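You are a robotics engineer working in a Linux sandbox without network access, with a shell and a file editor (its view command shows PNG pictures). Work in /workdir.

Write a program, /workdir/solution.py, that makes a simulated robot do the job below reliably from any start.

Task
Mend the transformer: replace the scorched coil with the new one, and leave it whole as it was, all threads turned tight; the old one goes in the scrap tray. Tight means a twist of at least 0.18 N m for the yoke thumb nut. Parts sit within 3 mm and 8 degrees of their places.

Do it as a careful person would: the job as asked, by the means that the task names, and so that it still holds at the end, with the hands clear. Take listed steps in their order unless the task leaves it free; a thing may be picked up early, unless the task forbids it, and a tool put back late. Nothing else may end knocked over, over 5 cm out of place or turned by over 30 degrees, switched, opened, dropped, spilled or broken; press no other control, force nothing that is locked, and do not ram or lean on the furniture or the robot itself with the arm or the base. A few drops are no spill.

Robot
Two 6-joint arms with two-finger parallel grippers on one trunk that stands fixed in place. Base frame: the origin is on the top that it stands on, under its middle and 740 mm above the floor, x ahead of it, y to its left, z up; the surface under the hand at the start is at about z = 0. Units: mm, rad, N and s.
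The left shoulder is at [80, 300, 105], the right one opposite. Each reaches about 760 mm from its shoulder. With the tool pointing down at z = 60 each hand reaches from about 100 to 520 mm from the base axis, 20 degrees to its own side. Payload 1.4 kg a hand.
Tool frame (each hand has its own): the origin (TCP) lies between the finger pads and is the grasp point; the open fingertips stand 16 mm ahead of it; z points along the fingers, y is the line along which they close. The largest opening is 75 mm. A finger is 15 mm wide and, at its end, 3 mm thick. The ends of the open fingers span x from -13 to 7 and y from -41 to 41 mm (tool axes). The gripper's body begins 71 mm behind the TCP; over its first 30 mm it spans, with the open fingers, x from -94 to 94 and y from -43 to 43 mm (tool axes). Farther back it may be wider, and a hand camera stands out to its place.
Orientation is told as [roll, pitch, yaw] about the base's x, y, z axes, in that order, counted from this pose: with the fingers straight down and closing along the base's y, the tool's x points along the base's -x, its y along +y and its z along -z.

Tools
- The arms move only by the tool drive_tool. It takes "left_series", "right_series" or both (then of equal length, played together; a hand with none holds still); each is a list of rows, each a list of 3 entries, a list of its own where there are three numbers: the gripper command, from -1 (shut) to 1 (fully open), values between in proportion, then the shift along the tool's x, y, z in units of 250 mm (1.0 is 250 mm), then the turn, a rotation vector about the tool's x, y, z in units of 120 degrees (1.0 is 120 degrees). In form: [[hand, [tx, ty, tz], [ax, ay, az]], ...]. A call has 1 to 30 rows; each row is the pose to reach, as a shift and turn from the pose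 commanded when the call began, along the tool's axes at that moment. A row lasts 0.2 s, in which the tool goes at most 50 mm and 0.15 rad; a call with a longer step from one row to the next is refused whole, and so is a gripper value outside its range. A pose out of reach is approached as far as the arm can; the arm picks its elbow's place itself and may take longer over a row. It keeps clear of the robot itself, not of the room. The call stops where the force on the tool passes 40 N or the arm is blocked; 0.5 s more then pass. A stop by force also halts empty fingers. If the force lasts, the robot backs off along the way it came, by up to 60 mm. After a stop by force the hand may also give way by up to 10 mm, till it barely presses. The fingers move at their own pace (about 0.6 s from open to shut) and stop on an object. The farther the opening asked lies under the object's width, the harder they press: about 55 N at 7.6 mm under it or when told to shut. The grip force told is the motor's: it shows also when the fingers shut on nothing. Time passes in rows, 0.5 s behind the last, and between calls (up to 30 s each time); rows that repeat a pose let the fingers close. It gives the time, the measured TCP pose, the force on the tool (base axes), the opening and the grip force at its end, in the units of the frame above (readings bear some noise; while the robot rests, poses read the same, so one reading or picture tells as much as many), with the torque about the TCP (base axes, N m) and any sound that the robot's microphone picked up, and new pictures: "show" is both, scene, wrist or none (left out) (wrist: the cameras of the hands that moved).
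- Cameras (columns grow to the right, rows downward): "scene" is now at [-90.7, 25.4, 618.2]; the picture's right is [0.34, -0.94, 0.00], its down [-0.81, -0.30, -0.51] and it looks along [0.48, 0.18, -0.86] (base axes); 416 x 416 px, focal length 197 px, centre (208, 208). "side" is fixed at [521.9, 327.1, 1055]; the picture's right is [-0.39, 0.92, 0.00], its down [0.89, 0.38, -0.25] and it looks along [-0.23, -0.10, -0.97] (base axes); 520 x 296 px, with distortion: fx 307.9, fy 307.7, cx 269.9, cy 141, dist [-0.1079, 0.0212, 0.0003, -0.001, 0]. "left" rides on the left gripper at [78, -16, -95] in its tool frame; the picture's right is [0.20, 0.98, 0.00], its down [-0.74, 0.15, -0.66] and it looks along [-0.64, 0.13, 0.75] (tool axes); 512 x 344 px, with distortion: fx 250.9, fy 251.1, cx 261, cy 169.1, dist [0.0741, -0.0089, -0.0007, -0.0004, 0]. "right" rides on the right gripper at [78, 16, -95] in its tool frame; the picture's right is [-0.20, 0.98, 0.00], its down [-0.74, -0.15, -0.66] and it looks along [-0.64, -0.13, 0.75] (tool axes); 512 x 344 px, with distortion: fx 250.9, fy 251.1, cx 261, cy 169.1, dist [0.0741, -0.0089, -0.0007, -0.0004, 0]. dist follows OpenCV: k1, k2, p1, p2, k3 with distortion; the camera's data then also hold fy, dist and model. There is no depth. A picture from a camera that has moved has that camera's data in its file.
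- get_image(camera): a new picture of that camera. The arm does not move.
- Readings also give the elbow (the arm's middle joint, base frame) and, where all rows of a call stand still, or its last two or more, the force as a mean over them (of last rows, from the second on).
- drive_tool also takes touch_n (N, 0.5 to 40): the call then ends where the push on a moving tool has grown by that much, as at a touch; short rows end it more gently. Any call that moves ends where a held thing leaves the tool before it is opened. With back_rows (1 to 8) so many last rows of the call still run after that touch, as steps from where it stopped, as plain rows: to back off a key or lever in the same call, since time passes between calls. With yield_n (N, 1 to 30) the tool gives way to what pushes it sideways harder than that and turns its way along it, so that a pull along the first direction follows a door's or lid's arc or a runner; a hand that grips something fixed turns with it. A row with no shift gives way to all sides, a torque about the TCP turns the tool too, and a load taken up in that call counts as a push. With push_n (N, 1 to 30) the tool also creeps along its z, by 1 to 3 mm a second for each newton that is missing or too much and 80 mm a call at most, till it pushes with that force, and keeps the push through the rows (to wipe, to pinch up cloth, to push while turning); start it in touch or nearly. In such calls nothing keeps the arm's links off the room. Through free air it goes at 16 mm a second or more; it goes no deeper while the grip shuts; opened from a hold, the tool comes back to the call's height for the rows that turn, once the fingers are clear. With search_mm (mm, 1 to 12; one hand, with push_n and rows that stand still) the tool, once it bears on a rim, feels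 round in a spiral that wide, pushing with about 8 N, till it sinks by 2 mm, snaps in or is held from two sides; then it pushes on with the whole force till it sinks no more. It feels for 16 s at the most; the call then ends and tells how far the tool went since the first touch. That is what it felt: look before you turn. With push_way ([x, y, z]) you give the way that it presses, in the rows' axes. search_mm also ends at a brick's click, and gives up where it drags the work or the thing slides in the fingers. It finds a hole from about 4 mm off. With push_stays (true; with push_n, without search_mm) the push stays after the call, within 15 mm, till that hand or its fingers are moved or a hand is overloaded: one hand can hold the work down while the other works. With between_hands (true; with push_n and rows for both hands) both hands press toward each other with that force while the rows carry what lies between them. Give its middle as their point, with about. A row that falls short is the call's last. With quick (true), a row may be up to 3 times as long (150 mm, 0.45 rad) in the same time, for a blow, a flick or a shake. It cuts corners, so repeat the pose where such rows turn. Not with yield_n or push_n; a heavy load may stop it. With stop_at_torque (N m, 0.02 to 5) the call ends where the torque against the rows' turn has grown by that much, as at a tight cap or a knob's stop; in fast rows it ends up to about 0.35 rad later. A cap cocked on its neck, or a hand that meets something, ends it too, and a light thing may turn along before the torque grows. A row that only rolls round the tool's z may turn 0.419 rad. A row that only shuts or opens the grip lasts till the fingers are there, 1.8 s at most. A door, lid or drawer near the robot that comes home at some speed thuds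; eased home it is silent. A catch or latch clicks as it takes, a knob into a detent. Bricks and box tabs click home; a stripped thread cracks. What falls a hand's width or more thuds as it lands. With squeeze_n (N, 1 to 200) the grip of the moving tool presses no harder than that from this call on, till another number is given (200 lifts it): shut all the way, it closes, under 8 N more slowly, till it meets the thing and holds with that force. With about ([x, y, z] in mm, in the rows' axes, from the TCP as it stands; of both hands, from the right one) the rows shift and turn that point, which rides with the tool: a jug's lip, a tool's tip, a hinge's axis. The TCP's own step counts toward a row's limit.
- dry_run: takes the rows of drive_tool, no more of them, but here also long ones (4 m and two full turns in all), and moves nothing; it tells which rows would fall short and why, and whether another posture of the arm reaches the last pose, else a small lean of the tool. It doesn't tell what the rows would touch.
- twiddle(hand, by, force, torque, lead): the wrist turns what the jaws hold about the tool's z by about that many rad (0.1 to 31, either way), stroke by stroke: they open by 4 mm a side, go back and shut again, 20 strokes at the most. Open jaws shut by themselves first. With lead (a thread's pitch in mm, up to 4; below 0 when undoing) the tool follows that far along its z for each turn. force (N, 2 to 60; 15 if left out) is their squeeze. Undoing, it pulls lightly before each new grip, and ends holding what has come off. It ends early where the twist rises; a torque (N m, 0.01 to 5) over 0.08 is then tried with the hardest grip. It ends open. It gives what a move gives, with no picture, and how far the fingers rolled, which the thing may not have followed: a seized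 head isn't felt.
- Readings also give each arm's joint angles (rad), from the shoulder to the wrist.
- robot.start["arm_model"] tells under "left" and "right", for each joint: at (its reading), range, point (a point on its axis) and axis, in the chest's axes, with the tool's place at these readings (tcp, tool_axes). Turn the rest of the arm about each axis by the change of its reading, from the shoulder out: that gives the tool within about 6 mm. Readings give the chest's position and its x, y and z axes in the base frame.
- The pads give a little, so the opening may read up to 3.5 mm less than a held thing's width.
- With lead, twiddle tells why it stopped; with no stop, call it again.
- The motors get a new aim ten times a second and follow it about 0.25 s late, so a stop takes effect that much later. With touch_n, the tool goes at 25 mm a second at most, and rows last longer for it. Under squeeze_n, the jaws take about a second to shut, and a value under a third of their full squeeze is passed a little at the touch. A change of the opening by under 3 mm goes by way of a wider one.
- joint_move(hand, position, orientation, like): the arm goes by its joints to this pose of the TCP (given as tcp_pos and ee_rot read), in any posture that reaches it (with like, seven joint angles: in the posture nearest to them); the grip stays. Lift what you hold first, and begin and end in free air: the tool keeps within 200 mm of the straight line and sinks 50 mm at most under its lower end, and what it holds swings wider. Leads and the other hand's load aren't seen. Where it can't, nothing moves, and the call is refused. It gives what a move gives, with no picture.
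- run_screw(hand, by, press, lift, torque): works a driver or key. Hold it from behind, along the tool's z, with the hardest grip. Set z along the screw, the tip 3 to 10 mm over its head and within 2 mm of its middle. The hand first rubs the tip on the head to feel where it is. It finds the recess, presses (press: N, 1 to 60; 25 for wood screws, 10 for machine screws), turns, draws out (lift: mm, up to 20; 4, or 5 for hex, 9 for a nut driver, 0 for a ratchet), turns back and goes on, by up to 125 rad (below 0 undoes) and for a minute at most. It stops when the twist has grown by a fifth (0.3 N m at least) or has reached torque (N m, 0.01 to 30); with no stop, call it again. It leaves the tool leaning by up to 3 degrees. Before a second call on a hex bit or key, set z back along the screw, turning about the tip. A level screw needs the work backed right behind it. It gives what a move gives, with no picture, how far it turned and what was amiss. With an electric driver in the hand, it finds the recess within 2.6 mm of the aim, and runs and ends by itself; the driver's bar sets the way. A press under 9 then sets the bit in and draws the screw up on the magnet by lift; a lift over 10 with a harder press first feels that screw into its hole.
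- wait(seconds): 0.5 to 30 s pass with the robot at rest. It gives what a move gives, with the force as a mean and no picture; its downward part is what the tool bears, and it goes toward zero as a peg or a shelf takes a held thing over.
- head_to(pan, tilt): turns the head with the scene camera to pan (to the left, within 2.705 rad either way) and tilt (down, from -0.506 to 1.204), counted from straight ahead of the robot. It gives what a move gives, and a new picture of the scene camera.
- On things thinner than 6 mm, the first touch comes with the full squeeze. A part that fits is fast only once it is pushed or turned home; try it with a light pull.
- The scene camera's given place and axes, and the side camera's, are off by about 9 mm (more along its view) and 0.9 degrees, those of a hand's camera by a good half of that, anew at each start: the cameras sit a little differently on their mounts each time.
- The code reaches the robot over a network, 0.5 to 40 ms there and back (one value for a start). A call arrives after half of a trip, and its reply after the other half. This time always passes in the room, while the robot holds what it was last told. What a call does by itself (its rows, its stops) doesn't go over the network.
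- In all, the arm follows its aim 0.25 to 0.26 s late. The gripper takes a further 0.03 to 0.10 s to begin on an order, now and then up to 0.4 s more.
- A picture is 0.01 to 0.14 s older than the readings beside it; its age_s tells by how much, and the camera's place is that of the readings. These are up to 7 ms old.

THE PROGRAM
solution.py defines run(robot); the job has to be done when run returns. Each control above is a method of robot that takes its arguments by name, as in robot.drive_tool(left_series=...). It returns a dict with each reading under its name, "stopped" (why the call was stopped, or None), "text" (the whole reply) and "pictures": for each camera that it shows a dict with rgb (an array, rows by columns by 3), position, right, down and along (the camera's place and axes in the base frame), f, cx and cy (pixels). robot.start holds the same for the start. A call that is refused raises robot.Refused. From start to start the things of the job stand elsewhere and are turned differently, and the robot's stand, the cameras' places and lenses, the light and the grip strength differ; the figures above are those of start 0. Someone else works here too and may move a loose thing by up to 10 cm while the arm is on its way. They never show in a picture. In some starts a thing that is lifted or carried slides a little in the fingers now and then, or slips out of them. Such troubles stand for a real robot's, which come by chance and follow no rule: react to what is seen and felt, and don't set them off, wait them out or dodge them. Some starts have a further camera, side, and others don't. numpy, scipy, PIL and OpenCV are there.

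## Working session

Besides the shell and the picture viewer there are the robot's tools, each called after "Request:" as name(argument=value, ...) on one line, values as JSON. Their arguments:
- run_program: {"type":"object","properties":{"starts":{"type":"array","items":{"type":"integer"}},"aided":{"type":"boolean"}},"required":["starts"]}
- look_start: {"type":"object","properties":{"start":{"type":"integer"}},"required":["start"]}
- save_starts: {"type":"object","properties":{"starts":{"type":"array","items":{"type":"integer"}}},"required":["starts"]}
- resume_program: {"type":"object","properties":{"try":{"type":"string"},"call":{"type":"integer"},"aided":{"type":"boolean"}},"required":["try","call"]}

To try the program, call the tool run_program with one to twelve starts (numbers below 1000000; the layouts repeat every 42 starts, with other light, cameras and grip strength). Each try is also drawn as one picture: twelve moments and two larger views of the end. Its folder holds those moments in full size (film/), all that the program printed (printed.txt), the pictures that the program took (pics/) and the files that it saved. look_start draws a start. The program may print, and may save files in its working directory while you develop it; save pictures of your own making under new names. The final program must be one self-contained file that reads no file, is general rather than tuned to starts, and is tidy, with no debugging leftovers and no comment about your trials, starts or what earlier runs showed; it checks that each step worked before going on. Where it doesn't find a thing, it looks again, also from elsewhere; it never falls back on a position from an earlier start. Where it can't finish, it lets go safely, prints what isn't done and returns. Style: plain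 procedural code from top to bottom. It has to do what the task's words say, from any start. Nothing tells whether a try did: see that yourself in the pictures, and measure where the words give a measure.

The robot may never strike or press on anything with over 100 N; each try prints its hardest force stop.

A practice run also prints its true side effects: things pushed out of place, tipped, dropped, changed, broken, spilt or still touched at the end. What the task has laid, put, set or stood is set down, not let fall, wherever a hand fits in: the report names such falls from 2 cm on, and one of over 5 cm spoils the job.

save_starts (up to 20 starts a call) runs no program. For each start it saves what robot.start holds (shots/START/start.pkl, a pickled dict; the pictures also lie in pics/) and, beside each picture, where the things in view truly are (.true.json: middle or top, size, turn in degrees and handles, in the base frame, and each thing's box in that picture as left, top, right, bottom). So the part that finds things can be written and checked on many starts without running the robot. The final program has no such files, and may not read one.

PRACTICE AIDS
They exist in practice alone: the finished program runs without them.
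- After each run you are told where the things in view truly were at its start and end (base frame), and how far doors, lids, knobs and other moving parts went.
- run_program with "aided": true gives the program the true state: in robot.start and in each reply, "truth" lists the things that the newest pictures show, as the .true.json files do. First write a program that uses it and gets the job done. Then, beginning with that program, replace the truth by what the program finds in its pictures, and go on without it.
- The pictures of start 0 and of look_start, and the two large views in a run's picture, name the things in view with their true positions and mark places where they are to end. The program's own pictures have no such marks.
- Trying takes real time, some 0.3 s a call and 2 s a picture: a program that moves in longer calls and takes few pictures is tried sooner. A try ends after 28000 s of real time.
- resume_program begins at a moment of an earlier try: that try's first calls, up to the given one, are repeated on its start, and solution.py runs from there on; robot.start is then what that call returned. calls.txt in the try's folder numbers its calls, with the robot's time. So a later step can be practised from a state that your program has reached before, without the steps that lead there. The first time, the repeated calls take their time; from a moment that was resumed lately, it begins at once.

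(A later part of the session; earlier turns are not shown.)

```bash
cd /workdir && grep "STATE\|rise\|TIGHT\|CHECKPOINT" runs/024_start7/log.txt | head -150; wc -l src/*.py; cat mk.sh; cat dev/x12.py; cat dev/x10.py
```

```text
STATE yoke [([295.0, 94.0, 91.0], -171.0, [79.0, 103.0]), ([276.0, 353.0, 8.0], -58.0, [0.0, 16.0]), ([280.0, 252.0, 8.0], -55.0, [0.0, 16.0])] -171.0 0
  rise 5.41
  rise 4.82
  rise 4.24
  rise 3.65
  rise 3.06
  rise 2.47
  rise 1.88
  rise 1.29
  rise 0.71
  rise 0.12
STATE A on [([295.0, 94.0, 91.0], -171.0, [79.0, 103.0]), ([276.0, 353.0, 8.0], -58.0, [0.0, 16.0]), ([208.0, 80.0, 111.0], 48.0, [103.0, 119.0])] -171.0 0
  rise 5.41
  rise 4.82
  rise 4.23
  rise 3.64
  rise 3.05
  rise 2.46
  rise 1.88
  rise 1.29
  rise 0.7
  rise 0.11
STATE B on [([295.0, 94.0, 91.0], -171.0, [79.0, 103.0]), ([381.0, 109.0, 111.0], 42.0, [103.0, 119.0]), ([208.0, 80.0, 111.0], 49.0, [103.0, 119.0])] -171.0 0
CHECKPOINT 374 next step 9
  rise -0.1
TIGHT [0.   0.19 0.29 0.33 0.29 0.42 0.32 0.4  0.41]
STATE B tight [([295.0, 94.0, 91.0], -171.0, [79.0, 103.0]), ([381.0, 109.0, 111.0], -43.0, [103.0, 119.0]), ([208.0, 80.0, 111.0], 49.0, [103.0, 119.0])] -171.0 0
  rise -0.02
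TIGHT [0.   0.16 0.23 0.21 0.31 0.34 0.27 0.36 0.35 0.4 ]
STATE A tight [([295.0, 94.0, 91.0], -171.0, [79.0, 103.0]), ([381.0, 109.0, 111.0], -43.0, [103.0, 119.0]), ([208.0, 80.0, 111.0], -14.0, [103.0, 119.0])] -171.0 0
CHECKPOINT 426 next step 11
STATE second nut 0 0.16 [([295.0, 94.0, 91.0], -171.0, [79.0, 103.0]), ([381.0, 109.0, 111.0], -43.0, [103.0, 119.0]), ([208.0, 80.0, 111.0], -14.0, [103.0, 119.0])] -171.0 0
STATE second nut 1 0.31 [([295.0, 94.0, 91.0], -171.0, [79.0, 103.0]), ([381.0, 109.0, 111.0], -43.0, [103.0, 119.0]), ([208.0, 80.0, 111.0], -14.0, [103.0, 119.0])] -171.0 0
STATE second nut 2 0.39 [([295.0, 94.0, 91.0], -171.0, [79.0, 103.0]), ([381.0, 109.0, 111.0], -43.0, [103.0, 119.0]), ([208.0, 80.0, 111.0], -14.0, [103.0, 119.0])] -171.0 0
STATE second nut 3 0.44 [([295.0, 94.0, 91.0], -171.0, [79.0, 103.0]), ([381.0, 109.0, 111.0], -43.0, [103.0, 119.0]), ([208.0, 80.0, 111.0], -14.0, [103.0, 119.0])] -171.0 0
STATE second nut 4 0.49 [([295.0, 94.0, 91.0], -171.0, [79.0, 103.0]), ([381.0, 109.0, 111.0], -44.0, [103.0, 119.0]), ([208.0, 80.0, 111.0], -14.0, [103.0, 119.0])] -171.0 0
STATE second nut 5 0.47 [([295.0, 94.0, 91.0], -171.0, [79.0, 103.0]), ([381.0, 109.0, 111.0], -44.0, [103.0, 119.0]), ([208.0, 80.0, 111.0], -14.0, [103.0, 119.0])] -171.0 0
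STATE second nut 6 0.44 [([295.0, 94.0, 91.0], -171.0, [79.0, 103.0]), ([381.0, 109.0, 111.0], -44.0, [103.0, 119.0]), ([208.0, 80.0, 111.0], -14.0, [103.0, 119.0])] -171.0 0
STATE second nut 7 0.38 [([295.0, 94.0, 91.0], -171.0, [79.0, 103.0]), ([381.0, 109.0, 111.0], -44.0, [103.0, 119.0]), ([208.0, 80.0, 111.0], -14.0, [103.0, 119.0])] -171.0 0
STATE second nut 8 0.39 [([295.0, 94.0, 91.0], -171.0, [79.0, 103.0]), ([381.0, 109.0, 111.0], -44.0, [103.0, 119.0]), ([208.0, 80.0, 111.0], -14.0, [103.0, 119.0])] -171.0 0
STATE second nut 9 0.42 [([295.0, 94.0, 91.0], -171.0, [79.0, 103.0]), ([381.0, 109.0, 111.0], -45.0, [103.0, 119.0]), ([208.0, 80.0, 111.0], -14.0, [103.0, 119.0])] -171.0 0
STATE second nut 10 0.33 [([295.0, 94.0, 91.0], -171.0, [79.0, 103.0]), ([381.0, 109.0, 111.0], -45.0, [103.0, 119.0]), ([208.0, 80.0, 111.0], -14.0, [103.0, 119.0])] -171.0 0
STATE second nut 11 0.29 [([295.0, 94.0, 91.0], -171.0, [79.0, 103.0]), ([381.0, 109.0, 111.0], -45.0, [103.0, 119.0]), ([208.0, 80.0, 111.0], -14.0, [103.0, 119.0])] -171.0 0
STATE second nut 12 0.31 [([295.0, 94.0, 91.0], -171.0, [79.0, 103.0]), ([381.0, 109.0, 111.0], -45.0, [103.0, 119.0]), ([208.0, 80.0, 111.0], -14.0, [103.0, 119.0])] -171.0 0
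STATE second nut 13 0.39 [([295.0, 94.0, 91.0], -171.0, [79.0, 103.0]), ([381.0, 109.0, 111.0], -45.0, [103.0, 119.0]), ([208.0, 80.0, 111.0], -14.0, [103.0, 119.0])] -171.0 0
STATE second nut 14 0.35 [([295.0, 94.0, 91.0], -171.0, [79.0, 103.0]), ([381.0, 109.0, 111.0], -45.0, [103.0, 119.0]), ([208.0, 80.0, 111.0], -14.0, [103.0, 119.0])] -171.0 0
STATE second nut 15 0.5 [([295.0, 94.0, 91.0], -171.0, [79.0, 103.0]), ([381.0, 109.0, 111.0], -45.0, [103.0, 119.0]), ([208.0, 80.0, 111.0], -14.0, [103.0, 119.0])] -171.0 0
STATE second nut 16 0.62 [([295.0, 94.0, 91.0], -171.0, [79.0, 103.0]), ([381.0, 109.0, 111.0], -46.0, [103.0, 119.0]), ([208.0, 80.0, 111.0], -14.0, [103.0, 119.0])] -171.0 0
STATE first nut 0 0.29 [([295.0, 94.0, 91.0], -171.0, [79.0, 103.0]), ([381.0, 109.0, 111.0], -46.0, [103.0, 119.0]), ([208.0, 80.0, 111.0], -16.0, [103.0, 119.0])] -171.0 0
STATE first nut 1 0.32 [([295.0, 94.0, 91.0], -171.0, [79.0, 103.0]), ([381.0, 109.0, 111.0], -46.0, [103.0, 119.0]), ([208.0, 80.0, 111.0], -18.0, [103.0, 119.0])] -171.0 0
STATE first nut 2 0.49 [([295.0, 94.0, 91.0], -171.0, [79.0, 103.0]), ([381.0, 109.0, 111.0], -46.0, [103.0, 119.0]), ([208.0, 80.0, 111.0], -22.0, [103.0, 119.0])] -171.0 0
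STATE first nut 3 0.46 [([295.0, 94.0, 91.0], -171.0, [79.0, 103.0]), ([381.0, 109.0, 111.0], -46.0, [103.0, 119.0]), ([208.0, 80.0, 111.0], -24.0, [103.0, 119.0])] -171.0 0
STATE first nut 4 0.52 [([295.0, 94.0, 91.0], -171.0, [79.0, 103.0]), ([381.0, 109.0, 111.0], -46.0, [103.0, 119.0]), ([208.0, 80.0, 111.0], -27.0, [103.0, 119.0])] -171.0 0
STATE first nut 5 0.53 [([295.0, 94.0, 91.0], -171.0, [79.0, 103.0]), ([381.0, 109.0, 111.0], -46.0, [103.0, 119.0]), ([208.0, 80.0, 111.0], -29.0, [103.0, 119.0])] -171.0 0
STATE first nut 6 0.53 [([295.0, 94.0, 91.0], -171.0, [79.0, 103.0]), ([381.0, 109.0, 111.0], -46.0, [103.0, 119.0]), ([208.0, 80.0, 111.0], -30.0, [103.0, 119.0])] -171.0 0
STATE first nut 7 0.51 [([295.0, 94.0, 91.0], -171.0, [79.0, 103.0]), ([381.0, 109.0, 111.0], -46.0, [103.0, 119.0]), ([208.0, 80.0, 111.0], -30.0, [103.0, 119.0])] -171.0 0
STATE first nut 8 0.47 [([295.0, 94.0, 91.0], -171.0, [79.0, 103.0]), ([381.0, 109.0, 111.0], -46.0, [103.0, 119.0]), ([208.0, 80.0, 111.0], -30.0, [103.0, 119.0])] -171.0 0
STATE first nut 9 0.38 [([295.0, 94.0, 91.0], -171.0, [79.0, 103.0]), ([381.0, 109.0, 111.0], -46.0, [103.0, 119.0]), ([208.0, 80.0, 111.0], -31.0, [103.0, 119.0])] -171.0 0
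STATE first nut 10 0.4 [([295.0, 94.0, 91.0], -171.0, [79.0, 103.0]), ([381.0, 109.0, 111.0], -46.0, [103.0, 119.0]), ([208.0, 80.0, 111.0], -31.0, [103.0, 119.0])] -171.0 0
STATE first nut 11 0.65 [([295.0, 94.0, 91.0], -171.0, [79.0, 103.0]), ([381.0, 109.0, 111.0], -46.0, [103.0, 119.0]), ([208.0, 80.0, 111.0], -32.0, [103.0, 119.0])] -171.0 0
STATE first nut 12 0.65 [([295.0, 94.0, 91.0], -171.0, [79.0, 103.0]), ([381.0, 109.0, 111.0], -46.0, [103.0, 119.0]), ([208.0, 80.0, 111.0], -35.0, [103.0, 119.0])] -171.0 0
STATE first nut 13 0.72 [([295.0, 94.0, 91.0], -171.0, [79.0, 103.0]), ([381.0, 109.0, 111.0], -46.0, [103.0, 119.0]), ([208.0, 80.0, 111.0], -37.0, [103.0, 119.0])] -171.0 0
STATE first nut 14 0.77 [([295.0, 94.0, 91.0], -171.0, [79.0, 103.0]), ([381.0, 109.0, 111.0], -46.0, [103.0, 119.0]), ([208.0, 80.0, 111.0], -40.0, [103.0, 119.0])] -171.0 0
STATE first nut 15 0.84 [([295.0, 94.0, 91.0], -171.0, [79.0, 103.0]), ([381.0, 109.0, 111.0], -46.0, [103.0, 119.0]), ([208.0, 80.0, 111.0], -42.0, [103.0, 119.0])] -171.0 0
STATE first nut 16 0.91 [([295.0, 94.0, 91.0], -171.0, [79.0, 103.0]), ([381.0, 109.0, 111.0], -46.0, [103.0, 119.0]), ([208.0, 80.0, 111.0], -44.0, [103.0, 119.0])] -171.0 0
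STATE first nut 17 0.85 [([295.0, 94.0, 91.0], -171.0, [79.0, 103.0]), ([381.0, 109.0, 111.0], -46.0, [103.0, 119.0]), ([208.0, 80.0, 111.0], -45.0, [103.0, 119.0])] -171.0 0
STATE first nut 18 0.73 [([295.0, 94.0, 91.0], -171.0, [79.0, 103.0]), ([381.0, 109.0, 111.0], -46.0, [103.0, 119.0]), ([208.0, 80.0, 111.0], -45.0, [103.0, 119.0])] -171.0 0
STATE first nut 19 0.65 [([295.0, 94.0, 91.0], -171.0, [79.0, 103.0]), ([381.0, 109.0, 111.0], -46.0, [103.0, 119.0]), ([208.0, 80.0, 111.0], -45.0, [103.0, 119.0])] -171.0 0
STATE first nut 20 0.51 [([295.0, 94.0, 91.0], -171.0, [79.0, 103.0]), ([381.0, 109.0, 111.0], -46.0, [103.0, 119.0]), ([208.0, 80.0, 111.0], -46.0, [103.0, 119.0])] -171.0 0
STATE first nut 21 0.45 [([295.0, 94.0, 91.0], -171.0, [79.0, 103.0]), ([381.0, 109.0, 111.0], -46.0, [103.0, 119.0]), ([208.0, 80.0, 111.0], -46.0, [103.0, 119.0])] -171.0 0
STATE first nut 22 0.37 [([295.0, 94.0, 91.0], -171.0, [79.0, 103.0]), ([381.0, 109.0, 111.0], -46.0, [103.0, 119.0]), ([208.0, 80.0, 111.0], -46.0, [103.0, 119.0])] -171.0 0
STATE first nut 23 0.53 [([295.0, 94.0, 91.0], -171.0, [79.0, 103.0]), ([381.0, 109.0, 111.0], -46.0, [103.0, 119.0]), ([208.0, 80.0, 111.0], -46.0, [103.0, 119.0])] -171.0 0
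STATE first nut 24 0.8 [([295.0, 94.0, 91.0], -171.0, [79.0, 103.0]), ([381.0, 109.0, 111.0], -46.0, [103.0, 119.0]), ([208.0, 80.0, 111.0], -46.0, [103.0, 119.0])] -171.0 0
STATE first nut 25 0.8 [([295.0, 94.0, 91.0], -171.0, [79.0, 103.0]), ([381.0, 109.0, 111.0], -46.0, [103.0, 119.0]), ([208.0, 80.0, 111.0], -47.0, [103.0, 119.0])] -171.0 0
STATE first nut 26 0.89 [([295.0, 94.0, 91.0], -171.0, [79.0, 103.0]), ([381.0, 109.0, 111.0], -46.0, [103.0, 119.0]), ([208.0, 80.0, 111.0], -47.0, [103.0, 119.0])] -171.0 0
STATE first nut 27 0.81 [([295.0, 94.0, 91.0], -171.0, [79.0, 103.0]), ([381.0, 109.0, 111.0], -46.0, [103.0, 119.0]), ([208.0, 80.0, 111.0], -48.0, [103.0, 119.0])] -171.0 0
STATE first nut 28 0.74 [([295.0, 94.0, 91.0], -171.0, [79.0, 103.0]), ([381.0, 109.0, 111.0], -46.0, [103.0, 119.0]), ([208.0, 80.0, 111.0], -48.0, [103.0, 119.0])] -171.0 0
STATE first nut 29 0.65 [([295.0, 94.0, 91.0], -171.0, [79.0, 103.0]), ([381.0, 109.0, 111.0], -46.0, [103.0, 119.0]), ([208.0, 80.0, 111.0], -48.0, [103.0, 119.0])] -171.0 0
STATE first nut 30 0.49 [([295.0, 94.0, 91.0], -171.0, [79.0, 103.0]), ([381.0, 109.0, 111.0], -46.0, [103.0, 119.0]), ([208.0, 80.0, 111.0], -48.0, [103.0, 119.0])] -171.0 0
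STATE first nut 31 0.4 [([295.0, 94.0, 91.0], -171.0, [79.0, 103.0]), ([381.0, 109.0, 111.0], -46.0, [103.0, 119.0]), ([208.0, 80.0, 111.0], -49.0, [103.0, 119.0])] -171.0 0
STATE first nut 32 0.34 [([295.0, 94.0, 91.0], -171.0, [79.0, 103.0]), ([381.0, 109.0, 111.0], -46.0, [103.0, 119.0]), ([208.0, 80.0, 111.0], -49.0, [103.0, 119.0])] -171.0 0
STATE first nut 33 0.55 [([295.0, 94.0, 91.0], -171.0, [79.0, 103.0]), ([381.0, 109.0, 111.0], -46.0, [103.0, 119.0]), ([208.0, 80.0, 111.0], -49.0, [103.0, 119.0])] -171.0 0
STATE first nut 34 0.8 [([295.0, 94.0, 91.0], -171.0, [79.0, 103.0]), ([381.0, 109.0, 111.0], -46.0, [103.0, 119.0]), ([208.0, 80.0, 111.0], -49.0, [103.0, 119.0])] -171.0 0
STATE first nut 35 0.96 [([295.0, 94.0, 91.0], -171.0, [79.0, 103.0]), ([381.0, 109.0, 111.0], -46.0, [103.0, 119.0]), ([208.0, 80.0, 111.0], -49.0, [103.0, 119.0])] -171.0 0
STATE first nut 36 0.85 [([295.0, 94.0, 91.0], -171.0, [79.0, 103.0]), ([381.0, 109.0, 111.0], -46.0, [103.0, 119.0]), ([208.0, 80.0, 111.0], -50.0, [103.0, 119.0])] -171.0 0
STATE first nut 37 0.77 [([295.0, 94.0, 91.0], -171.0, [79.0, 103.0]), ([381.0, 109.0, 111.0], -46.0, [103.0, 119.0]), ([208.0, 80.0, 111.0], -50.0, [103.0, 119.0])] -171.0 0
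STATE first nut 38 0.66 [([295.0, 94.0, 91.0], -171.0, [79.0, 103.0]), ([381.0, 109.0, 111.0], -46.0, [103.0, 119.0]), ([208.0, 80.0, 111.0], -50.0, [103.0, 119.0])] -171.0 0
STATE first nut 39 0.57 [([295.0, 94.0, 91.0], -171.0, [79.0, 103.0]), ([381.0, 109.0, 111.0], -46.0, [103.0, 119.0]), ([208.0, 80.0, 111.0], -51.0, [103.0, 119.0])] -171.0 0
STATE first nut 40 0.51 [([295.0, 94.0, 91.0], -171.0, [79.0, 103.0]), ([381.0, 109.0, 111.0], -46.0, [103.0, 119.0]), ([208.0, 80.0, 111.0], -51.0, [103.0, 119.0])] -171.0 0
STATE first nut 41 0.39 [([295.0, 94.0, 91.0], -171.0, [79.0, 103.0]), ([381.0, 109.0, 111.0], -46.0, [103.0, 119.0]), ([208.0, 80.0, 111.0], -51.0, [103.0, 119.0])] -171.0 0
STATE first nut 42 0.45 [([295.0, 94.0, 91.0], -171.0, [79.0, 103.0]), ([381.0, 109.0, 111.0], -46.0, [103.0, 119.0]), ([208.0, 80.0, 111.0], -51.0, [103.0, 119.0])] -171.0 0
STATE first nut 43 0.71 [([295.0, 94.0, 91.0], -171.0, [79.0, 103.0]), ([381.0, 109.0, 111.0], -46.0, [103.0, 119.0]), ([208.0, 80.0, 111.0], -51.0, [103.0, 119.0])] -171.0 0
STATE first nut 44 0.95 [([295.0, 94.0, 91.0], -171.0, [79.0, 103.0]), ([381.0, 109.0, 111.0], -46.0, [103.0, 119.0]), ([208.0, 80.0, 111.0], -52.0, [103.0, 119.0])] -171.0 0
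STATE second nut 0 0.33 [([295.0, 94.0, 91.0], -171.0, [79.0, 103.0]), ([381.0, 109.0, 111.0], -46.0, [103.0, 119.0]), ([208.0, 80.0, 111.0], -52.0, [103.0, 119.0])] -171.0 0
STATE second nut 1 0.53 [([295.0, 94.0, 91.0], -171.0, [79.0, 103.0]), ([381.0, 109.0, 111.0], -46.0, [103.0, 119.0]), ([208.0, 80.0, 111.0], -52.0, [103.0, 119.0])] -171.0 0
STATE second nut 2 0.61 [([295.0, 94.0, 91.0], -171.0, [79.0, 103.0]), ([381.0, 109.0, 111.0], -46.0, [103.0, 119.0]), ([208.0, 80.0, 111.0], -52.0, [103.0, 119.0])] -171.0 0
STATE second nut 3 0.55 [([295.0, 94.0, 91.0], -171.0, [79.0, 103.0]), ([381.0, 109.0, 111.0], -46.0, [103.0, 119.0]), ([208.0, 80.0, 111.0], -52.0, [103.0, 119.0])] -171.0 0
STATE second nut 4 0.5 [([295.0, 94.0, 91.0], -171.0, [79.0, 103.0]), ([381.0, 109.0, 111.0], -46.0, [103.0, 119.0]), ([208.0, 80.0, 111.0], -52.0, [103.0, 119.0])] -171.0 0
STATE second nut 5 0.46 [([295.0, 94.0, 91.0], -171.0, [79.0, 103.0]), ([381.0, 109.0, 111.0], -47.0, [103.0, 119.0]), ([208.0, 80.0, 111.0], -52.0, [103.0, 119.0])] -171.0 0
STATE second nut 6 0.41 [([295.0, 94.0, 91.0], -171.0, [79.0, 103.0]), ([381.0, 109.0, 111.0], -47.0, [103.0, 119.0]), ([208.0, 80.0, 111.0], -52.0, [103.0, 119.0])] -171.0 0
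STATE second nut 7 0.38 [([295.0, 94.0, 91.0], -171.0, [79.0, 103.0]), ([381.0, 109.0, 111.0], -47.0, [103.0, 119.0]), ([208.0, 80.0, 111.0], -52.0, [103.0, 119.0])] -171.0 0
STATE second nut 8 0.31 [([295.0, 94.0, 91.0], -171.0, [79.0, 103.0]), ([381.0, 109.0, 111.0], -47.0, [103.0, 119.0]), ([208.0, 80.0, 111.0], -52.0, [103.0, 119.0])] -171.0 0
STATE second nut 9 0.37 [([295.0, 94.0, 91.0], -171.0, [79.0, 103.0]), ([381.0, 109.0, 111.0], -47.0, [103.0, 119.0]), ([208.0, 80.0, 111.0], -52.0, [103.0, 119.0])] -171.0 0
STATE second nut 10 0.39 [([295.0, 94.0, 91.0], -171.0, [79.0, 103.0]), ([381.0, 109.0, 111.0], -47.0, [103.0, 119.0]), ([208.0, 80.0, 111.0], -52.0, [103.0, 119.0])] -171.0 0
STATE second nut 11 0.6 [([295.0, 94.0, 91.0], -171.0, [79.0, 103.0]), ([381.0, 109.0, 111.0], -47.0, [103.0, 119.0]), ([208.0, 80.0, 111.0], -52.0, [103.0, 119.0])] -171.0 0
STATE second nut 12 0.58 [([295.0, 94.0, 91.0], -171.0, [79.0, 103.0]), ([381.0, 109.0, 111.0], -47.0, [103.0, 119.0]), ([208.0, 80.0, 111.0], -52.0, [103.0, 119.0])] -171.0 0
STATE second nut 13 0.66 [([295.0, 94.0, 91.0], -171.0, [79.0, 103.0]), ([381.0, 109.0, 111.0], -48.0, [103.0, 119.0]), ([208.0, 80.0, 111.0], -52.0, [103.0, 119.0])] -171.0 0
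STATE second nut 14 0.72 [([295.0, 94.0, 91.0], -171.0, [79.0, 103.0]), ([381.0, 109.0, 111.0], -48.0, [103.0, 119.0]), ([208.0, 80.0, 111.0], -52.0, [103.0, 119.0])] -171.0 0
STATE second nut 15 0.77 [([295.0, 94.0, 91.0], -171.0, [79.0, 103.0]), ([381.0, 109.0, 111.0], -48.0, [103.0, 119.0]), ([208.0, 80.0, 111.0], -52.0, [103.0, 119.0])] -171.0 0
STATE second nut 16 0.81 [([295.0, 94.0, 91.0], -171.0, [79.0, 103.0]), ([381.0, 109.0, 111.0], -49.0, [103.0, 119.0]), ([208.0, 80.0, 111.0], -52.0, [103.0, 119.0])] -171.0 0
STATE second nut 17 0.88 [([295.0, 94.0, 91.0], -171.0, [79.0, 103.0]), ([381.0, 109.0, 111.0], -50.0, [103.0, 119.0]), ([208.0, 80.0, 111.0], -52.0, [103.0, 119.0])] -171.0 0
STATE second nut 18 0.86 [([295.0, 94.0, 91.0], -171.0, [79.0, 103.0]), ([381.0, 109.0, 111.0], -51.0, [103.0, 119.0]), ([208.0, 80.0, 111.0], -52.0, [103.0, 119.0])] -171.0 0
STATE second nut 19 0.81 [([295.0, 94.0, 91.0], -171.0, [79.0, 103.0]), ([381.0, 109.0, 111.0], -51.0, [103.0, 119.0]), ([208.0, 80.0, 111.0], -52.0, [103.0, 119.0])] -171.0 0
   77 src/a_geom.py
   65 src/b_shapes.py
  149 src/c_parts.py
  223 src/d_vision.py
  264 src/e_arm.py
  265 src/f_look.py
  129 src/g_plan.py
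  368 src/h_work.py
 1540 total
#!/bin/bash
cd /workdir; cat src/[a-h]_*.py dev/wrap.py "$@" > solution.py; python3 -c "import ast;ast.parse(open('solution.py').read())"
def st(*a): log('STATE', *a, [(t['centre'], t['yaw'], t['foot_top_z']) for t in truth('core yoke') + truth('yoke thumb nut')], truth('transformer core')[0]['yaw'], LAST[0]['text'].count('crack'))
def probe(things, arm, name, size, count, limit):
    nut = things[name]
    tilt, low, high = plan_strokes(things, arm, nut)
    approach(things, arm, nut, gripping(nut["grip"], high, tilt))
    set_gap(arm, 0)
    for step in range(count):
        stroke(things, arm, nut, (high, high - size * (step + 1)), (0, 0), tilt, None, 5.0)
        st(name, step, arm['torque'][2])
        if 'crack' in LAST[0]['text'] or arm['torque'][2] > limit: break
    relax(arm); set_gap(arm, 45); move(arm, lifted(arm["pose"], 22), free=False)
def main(robot):
    things, arms, k = resume(robot, '020_start7', 249)
    arm, yoke = arms[0], things['yoke']
    grasp = plan_grasp(things, arm, yoke, 'transformer')
    approach(things, arm, yoke, grasp); set_gap(arm, 0)
    arm['load'] = dict(sag=arm['sag'], thing=yoke); work_in(arm); arm['load'] = None
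    relax(arm); set_gap(arm, 46); move(arm, lifted(arm["pose"], 28), free=False); st('yoke')
    screw_on(things, arms, 'first nut'); st('A on')
    screw_on(things, arms, 'second nut'); st('B on')
    save(things, arms, 9)
    tighten(things, arms, 'second nut'); st('B tight')
    tighten(things, arms, 'first nut'); st('A tight')
    save(things, arms, 11)
    probe(things, arm, 'second nut', 0.02, 30, 0.5)
    probe(things, arm, 'first nut', 0.06, 45, 1.2)
    probe(things, arm, 'second nut', 0.03, 20, 1.0)
def main(robot):
    t0 = time.time()
    things = make_things(); arms = [make_arm(robot, n) for n in ('left', 'right')]
    go(things, arms, 0)
def go(things, arms, first):
    t0 = time.time()
    for k, (step, *what) in list(enumerate(STEPS))[first:]:
        try: persist(things, arms, step, *what)
        except Setback as e:
            log('GAVE UP', e); print('gave up at', what); break
        if step is survey: draw_map(arms[0], things)
        save(things, arms, k + 1)
        log('real', round(time.time() - t0))
    else:
        withdraw(arms[0]); overlay(look(arms[0]), [], 'end')
```

```bash
cd /workdir && cat src/a_*.py src/b_*.py src/c_*.py
```

```text
from functools import lru_cache

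import cv2
import numpy as np
from numpy.linalg import inv, norm
from scipy.linalg import block_diag
from scipy.spatial import ConvexHull
from scipy.spatial.transform import Rotation

UP = np.array([0.0, 0.0, 1.0])
DOWN_AXES = np.diag([-1.0, 1.0, -1.0])
RANDOM = np.random.default_rng(0)


class Setback(Exception):
    """A step didn't work."""


# ---------------------------------------------------------------- poses (4 x 4 matrices, mm)

def pose(place=(0, 0, 0), axes=np.eye(3)):
    m = np.eye(4)
    m[:3, :3], m[:3, 3] = axes, place
    return m


def turn(vector):
    return cv2.Rodrigues(np.array(vector, float))[0]


def turn_of(axes):
    return Rotation.from_matrix(axes).as_rotvec()


def twist(six):
    return pose(six[:3], turn(six[3:]))


def twist_of(m):
    return np.r_[m[:3, 3], turn_of(m[:3, :3])]


def adjoint(m):
    """Changes twists from the axes of the pose `m` to the axes in which `m` is given."""
    return np.block([[m[:3, :3], np.cross(m[:3, 3], m[:3, :3].T).T], [np.zeros((3, 3)), m[:3, :3]]])


def flat(x, y, z=0.0, yaw=0.0):
    return pose((x, y, z), turn(UP * yaw))


def yaw_of(m):
    return np.arctan2(m[1, 0] - m[0, 1], m[0, 0] + m[1, 1])


def lean_of(m):
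    return np.arccos(np.clip(m[2, 2], -1, 1))


def carry(m, points):
    return points @ m[:3, :3].T + m[:3, 3]


def lifted(place, height):
    return pose(UP * height) @ place


def apart(one, other):
    return norm(one[:2, 3] - other[:2, 3])


def heading(angle):
    return np.array([np.cos(angle), np.sin(angle), 0.0])


def wrap(angle, period=2 * np.pi):
    return (angle + period / 2) % period - period / 2


# ---------------------------------------------------------------- shapes, built from convex solids

BENCH, PLATE, BRASS, RED, BLUE, BROWN, COPPER, IRON, STEEL, FINGER, HOLE, OTHER = range(12)


def solid(corners, paint, step=2.5):
    """A convex solid: its face planes, and points along its edges with the two faces that meet there."""
    corners = np.array(corners, float)
    hull = ConvexHull(corners)
    edges = []
    for i, beside in enumerate(hull.neighbors):
        for k, j in enumerate(beside):
            one, other = hull.equations[i, :3], hull.equations[j, :3]
            a, b = corners[np.delete(hull.simplices[i], k)]
            if i < j and one @ other < 0.9999 and norm(b - a) > 0.3:
                count = max(1, round(norm(b - a) / step))
                edges += [np.r_[a + (b - a) * (n + 0.5) / count, (b - a) / norm(b - a), one, other]
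                          for n in range(count)]
    return np.unique(hull.equations.round(5), axis=0), np.array(edges), paint


def box(x, y, half_x, half_y, low, high, paint, step=2.5):
    return solid([(x + i * half_x, y + j * half_y, z) for i in (-1, 1) for j in (-1, 1) for z in (low, high)],
                 paint, step)


def drum(x, y, rings, paint, sides):
    """A round solid, given by the radius and height of its rings."""
    return solid([heading(2 * np.pi * k / sides) * radius / np.cos(np.pi / sides) ** (2 / 3) + (x, y, z)
                  for k in range(sides) for radius, z in rings], paint, 2.0)


def disc(x, y, radius, z, paint=HOLE):
    return drum(x, y, [(radius, z), (radius, z + 0.1)], paint, 12)


def moved(solids, m):
    axes = m[:3, :3]
    return [(np.c_[planes[:, :3] @ axes.T, planes[:, 3] - planes[:, :3] @ axes.T @ m[:3, 3]],
             np.c_[carry(m, edges[:, :3]), edges[:, 3:] @ np.kron(np.eye(3), axes.T)], paint)
            for planes, edges, paint in solids]


def shape(solids, dots=()):
    edges = np.vstack([s[1] for s in solids])
    return {"planes": np.vstack([s[0] for s in solids]),
            "first": np.cumsum([0] + [len(s[0]) for s in solids[:-1]]),
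            "edges": edges, "dots": np.array(dots, float), "size": edges[:, :3].max(0),
            "owner": np.concatenate([np.full(len(s[1]), i) for i, s in enumerate(solids)]),
            "paints": np.array([s[2] for s in solids])}


def lowest(body, place):
    return carry(place, body["edges"][:, :3])[:, 2].min()


def clearance(bodies, points):
    """About how far each point is from the nearest of these shapes, given with their places."""
    least = np.full(len(points), np.inf)
    for body, place in bodies:
        heights = body["planes"][:, :3] @ carry(inv(place), points).T + body["planes"][:, 3:]
        least = np.minimum(least, np.maximum.reduceat(heights, body["first"]).min(0))
    return least
# Each paint's brightness, redness and blueness relative to the bench: middle and spread.
PAINT_TONES = [((-0.05, 0.0, 0.0), (0.25, 0.035, 0.03)),
               ((-0.56, 0.14, 0.19), (0.27, 0.05, 0.06)),
               ((-0.45, 0.36, -0.6), (0.4, 0.1, 0.17)),
               ((-0.8, 1.15, 0.04), (0.35, 0.25, 0.1)),
               ((-0.65, -0.28, 0.72), (0.35, 0.2, 0.17)),
               ((-1.22, 0.31, 0.04), (0.35, 0.07, 0.06)),
               ((-0.85, 0.7, -0.4), (0.35, 0.17, 0.2)),
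               ((-1.0, 0.13, 0.06), (0.3, 0.08, 0.05)),
               ((-0.12, 0.19, 0.09), (0.35, 0.045, 0.04)),
               ((-1.17, 0.13, 0.04), (0.25, 0.055, 0.04)),
               ((-1.85, 0.3, -0.1), (0.5, 0.2, 0.35)),
               ((-0.5, 0.3, 0.1), (0.9, 0.6, 0.6))]

# The transformer's own axes: x along its plate toward the scorched coil, z up from the bench.
STUD_X, STUD_TOP, LEG_X, LEG_TOP, COIL_SEAT, STRAP_TOP = 88.0, 114.0, 39.0, 79.0, 33.0, 103.0
PLATE_TOP, COIL_HEIGHT, NUT_HEIGHT, YOKE_HEIGHT, TRAY_FLOOR = 8.3, 44.0, 16.0, 24.0, 4.0
PITCH, THREAD = 1.0, 6.0  # a nut's rise in one turn, and the rise at which it leaves the thread

# A finger from its tip back: z, its near and far x, its inner and outer y beyond half the opening.
FINGER_RINGS = [(13.8, 6.7, -3.8, -0.15, 2.45), (4, 7.4, -12.8, -0.2, 3.8), (-13.3, 7.3, -27.4, 0.4, 6.9),
                (-32, 8, -44, 1.5, 13.9), (-50.5, 8, -52, 1.5, 23.5), (-62, 8, -52, 2.5, 24.5)]


def coil_solids(paint):
    top = COIL_HEIGHT
    winding = [(i * a, j * b, z) for a, b in ((23, 17), (17, 23)) for i in (-1, 1) for j in (-1, 1)
               for z in (2, top - 2)]
    return [box(0, 0, 25, 25, 0, 2, paint), box(0, 0, 25, 25, top - 2, top, paint), solid(winding, OTHER, 30),
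            box(0, 0, 15.5, 15.5, top, top + 0.1, HOLE), box(0, 0, 15.5, 15.5, -0.1, 0, HOLE)]


def nut_solids():
    head = [(12.3, 4.5), (13, 5.2), (13, NUT_HEIGHT - 0.7), (12.3, NUT_HEIGHT)]
    return [drum(0, 0, head, BRASS, 24), drum(0, 0, [(7, 0), (7, 4.5)], BRASS, 12),
            disc(0, 0, 3.3, NUT_HEIGHT), disc(0, 0, 3.3, -0.1)]


def yoke_solids():
    top = YOKE_HEIGHT
    return [box(0, 0, 100, 11.9, top - 0.4, top, STEEL), box(0, 0, 100, 11.9, top - 4, top - 0.4, OTHER, 30),
            box(0, 0, 53.2, 14, 0, top - 4, IRON)]


def tray_solids():
    return ([box(0, 0, 75, 60, 0, TRAY_FLOOR, RED)] + [box(x, 0, 2.5, 60, 0, 40, RED) for x in (-72.5, 72.5)]
            + [box(0, y, 75, 2.5, 0, 40, RED) for y in (-57.5, 57.5)])


def core_solids():
    solids = [box(0, 0, 109.3, 54.8, 0, PLATE_TOP, PLATE, 3.5), box(0, 0, 58, 25, PLATE_TOP, COIL_SEAT, OTHER, 30)]
    for side, paint in ((-1, RED), (1, BLUE)):
        solids += [disc(side * LEG_X, -40, 7, PLATE_TOP, paint),
                   drum(side * STUD_X, 0, [(3, PLATE_TOP), (3, STUD_TOP)], OTHER, 8),
                   box(side * LEG_X, 0, 13.8, 13.8, COIL_SEAT, LEG_TOP, IRON)]
    return solids + moved(coil_solids(RED), pose((-LEG_X, 0, COIL_SEAT)))


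@lru_cache
def fingers(gap, grow=0.0):
    """The gripper in its tool frame; grown, it serves as a mask."""
    solids = []
    for side in (-1, 1):
        rings = [[(x, side * (gap / 2 + y), z + grow) for x in (near + grow, far - grow)
                  for y in (inner - grow, outer + grow)] for z, near, far, inner, outer in FINGER_RINGS]
        solids += [solid(rings[k] + rings[k + 1], OTHER if grow or k > 2 else FINGER, 1.5) for k in range(5)]
    return shape(solids + [box(-13, gap / 2 - 8, 17 + grow, 33 + grow, -75, -61 + grow, OTHER, 30),
                           box(-13, 0, 14, 50, -90, -68 + grow, OTHER, 30)])


# paints, mark, spot: the colours by which a thing is spotted, their middle and their rough radius; turns: in how
# many positions it looks the same; rests: the rolls about its x at which it may lie after a fall; width, grip: what
# the fingers span, and the height of the grasp point; middle: the height about which it is gripped when it lies
# askew; seat: its place on the transformer; entry: how far above that it meets the leg or the studs.
COIL = {"mark": (0, 0, 38), "spot": 18, "turns": 4, "rests": (0, np.pi / 2), "width": 50, "grip": 36, "middle": 22,
        "seat": pose((LEG_X, 0, COIL_SEAT)), "entry": LEG_TOP - COIL_SEAT}
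NUT = {"solids": nut_solids(), "paints": [BRASS], "mark": (0, 0, 13), "spot": 9, "turns": 12,
       "rests": (0, 0.7, np.pi / 2, np.pi), "width": 26, "grip": 20, "middle": 10,
       "thread": THREAD, "entry": STUD_TOP - STRAP_TOP - THREAD}
THINGS = {"transformer": {"solids": core_solids(), "paints": [RED], "mark": (-LEG_X, 0, 60), "spot": 18, "turns": 1},
          "tray": {"solids": tray_solids(), "paints": [RED], "mark": (0, 0, 20), "spot": 40, "turns": 2},
          "first nut": {**NUT, "seat": pose((STUD_X, 0, STRAP_TOP))},
          "second nut": {**NUT, "seat": pose((-STUD_X, 0, STRAP_TOP))},
          "yoke": {"solids": yoke_solids(), "paints": [STEEL, IRON], "mark": (0, 0, 20), "spot": 35, "turns": 2,
                   "rests": (0, np.pi / 2, np.pi), "width": 28, "grip": 21, "middle": 12,
                   "dots": [(x, 0, YOKE_HEIGHT + 1) for x in (-30, 30)],
                   "seat": pose((0, 0, LEG_TOP)), "entry": STUD_TOP - STRAP_TOP + 4},
          "old coil": {**COIL, "solids": coil_solids(BROWN), "paints": [BROWN]},
          "new coil": {**COIL, "solids": coil_solids(BLUE), "paints": [BLUE]}}


def make_things():
    """The things of the job. A part has a "place" of its own, or a "rise" and a "play" on the transformer."""
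    things = {name: {**thing, "name": name, "body": shape(thing["solids"], thing.get("dots", ())), "place": None,
                     "missing": False, "fallen": False, "tight": False, "rise": None, "play": np.eye(4)}
              for name, thing in THINGS.items()}
    for name in ("first nut", "second nut", "yoke", "old coil"):
        things[name]["rise"] = 0.0
    return things


def mounted(thing):
    return thing["rise"] is not None


def on_core(part):
    return part["seat"] @ lifted(part["play"], part["rise"])


def body_of(things, thing, without=None):
    """A thing's shape; the transformer's includes the parts that are on it."""
    if thing["name"] != "transformer":
        return thing["body"]
    solids = thing["solids"] + [one for part in things.values() if mounted(part) and part is not without
                                for one in moved(part["solids"], on_core(part))]
    return shape([one for one in solids if one[2] != HOLE])


def place_of(things, thing):
    return things["transformer"]["place"] @ on_core(thing) if mounted(thing) else thing["place"]


def surroundings(things, without=None):
    """The shapes and places of the things that are known to stand on the bench."""
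    return [(body_of(things, thing, without), thing["place"]) for thing in things.values()
            if thing["place"] is not None and not thing["missing"] and thing is not without]


def rolled(part, roll):
    """Turns a part about the line along its x through its middle."""
    return pose(UP * part["middle"], turn((roll, 0, 0))) @ pose(-UP * part["middle"])


def lying(part, roll):
    """A part's pose when it lies on the bench at this roll, its middle over the origin."""
    return lifted(rolled(part, roll), -lowest(part["body"], rolled(part, roll)))


def turnings(place, count):
    return [place @ flat(0, 0, 0, 2 * np.pi * k / count) for k in range(count)]


def settled(thing, place):
    """A seen pose, levelled unless the thing lies askew; then the one that looks the same and has its x most level."""
    if thing["turns"] == 4 and lean_of(place) > np.pi / 2:
        place = place @ rolled(thing, np.pi)
    if not thing["fallen"] or lean_of(place) < 0.08:
        return flat(*place[:3, 3], yaw_of(place))
    return min(turnings(place, 180 if "thread" in thing else thing["turns"]), key=lambda turned: abs(turned[2, 0]))
```

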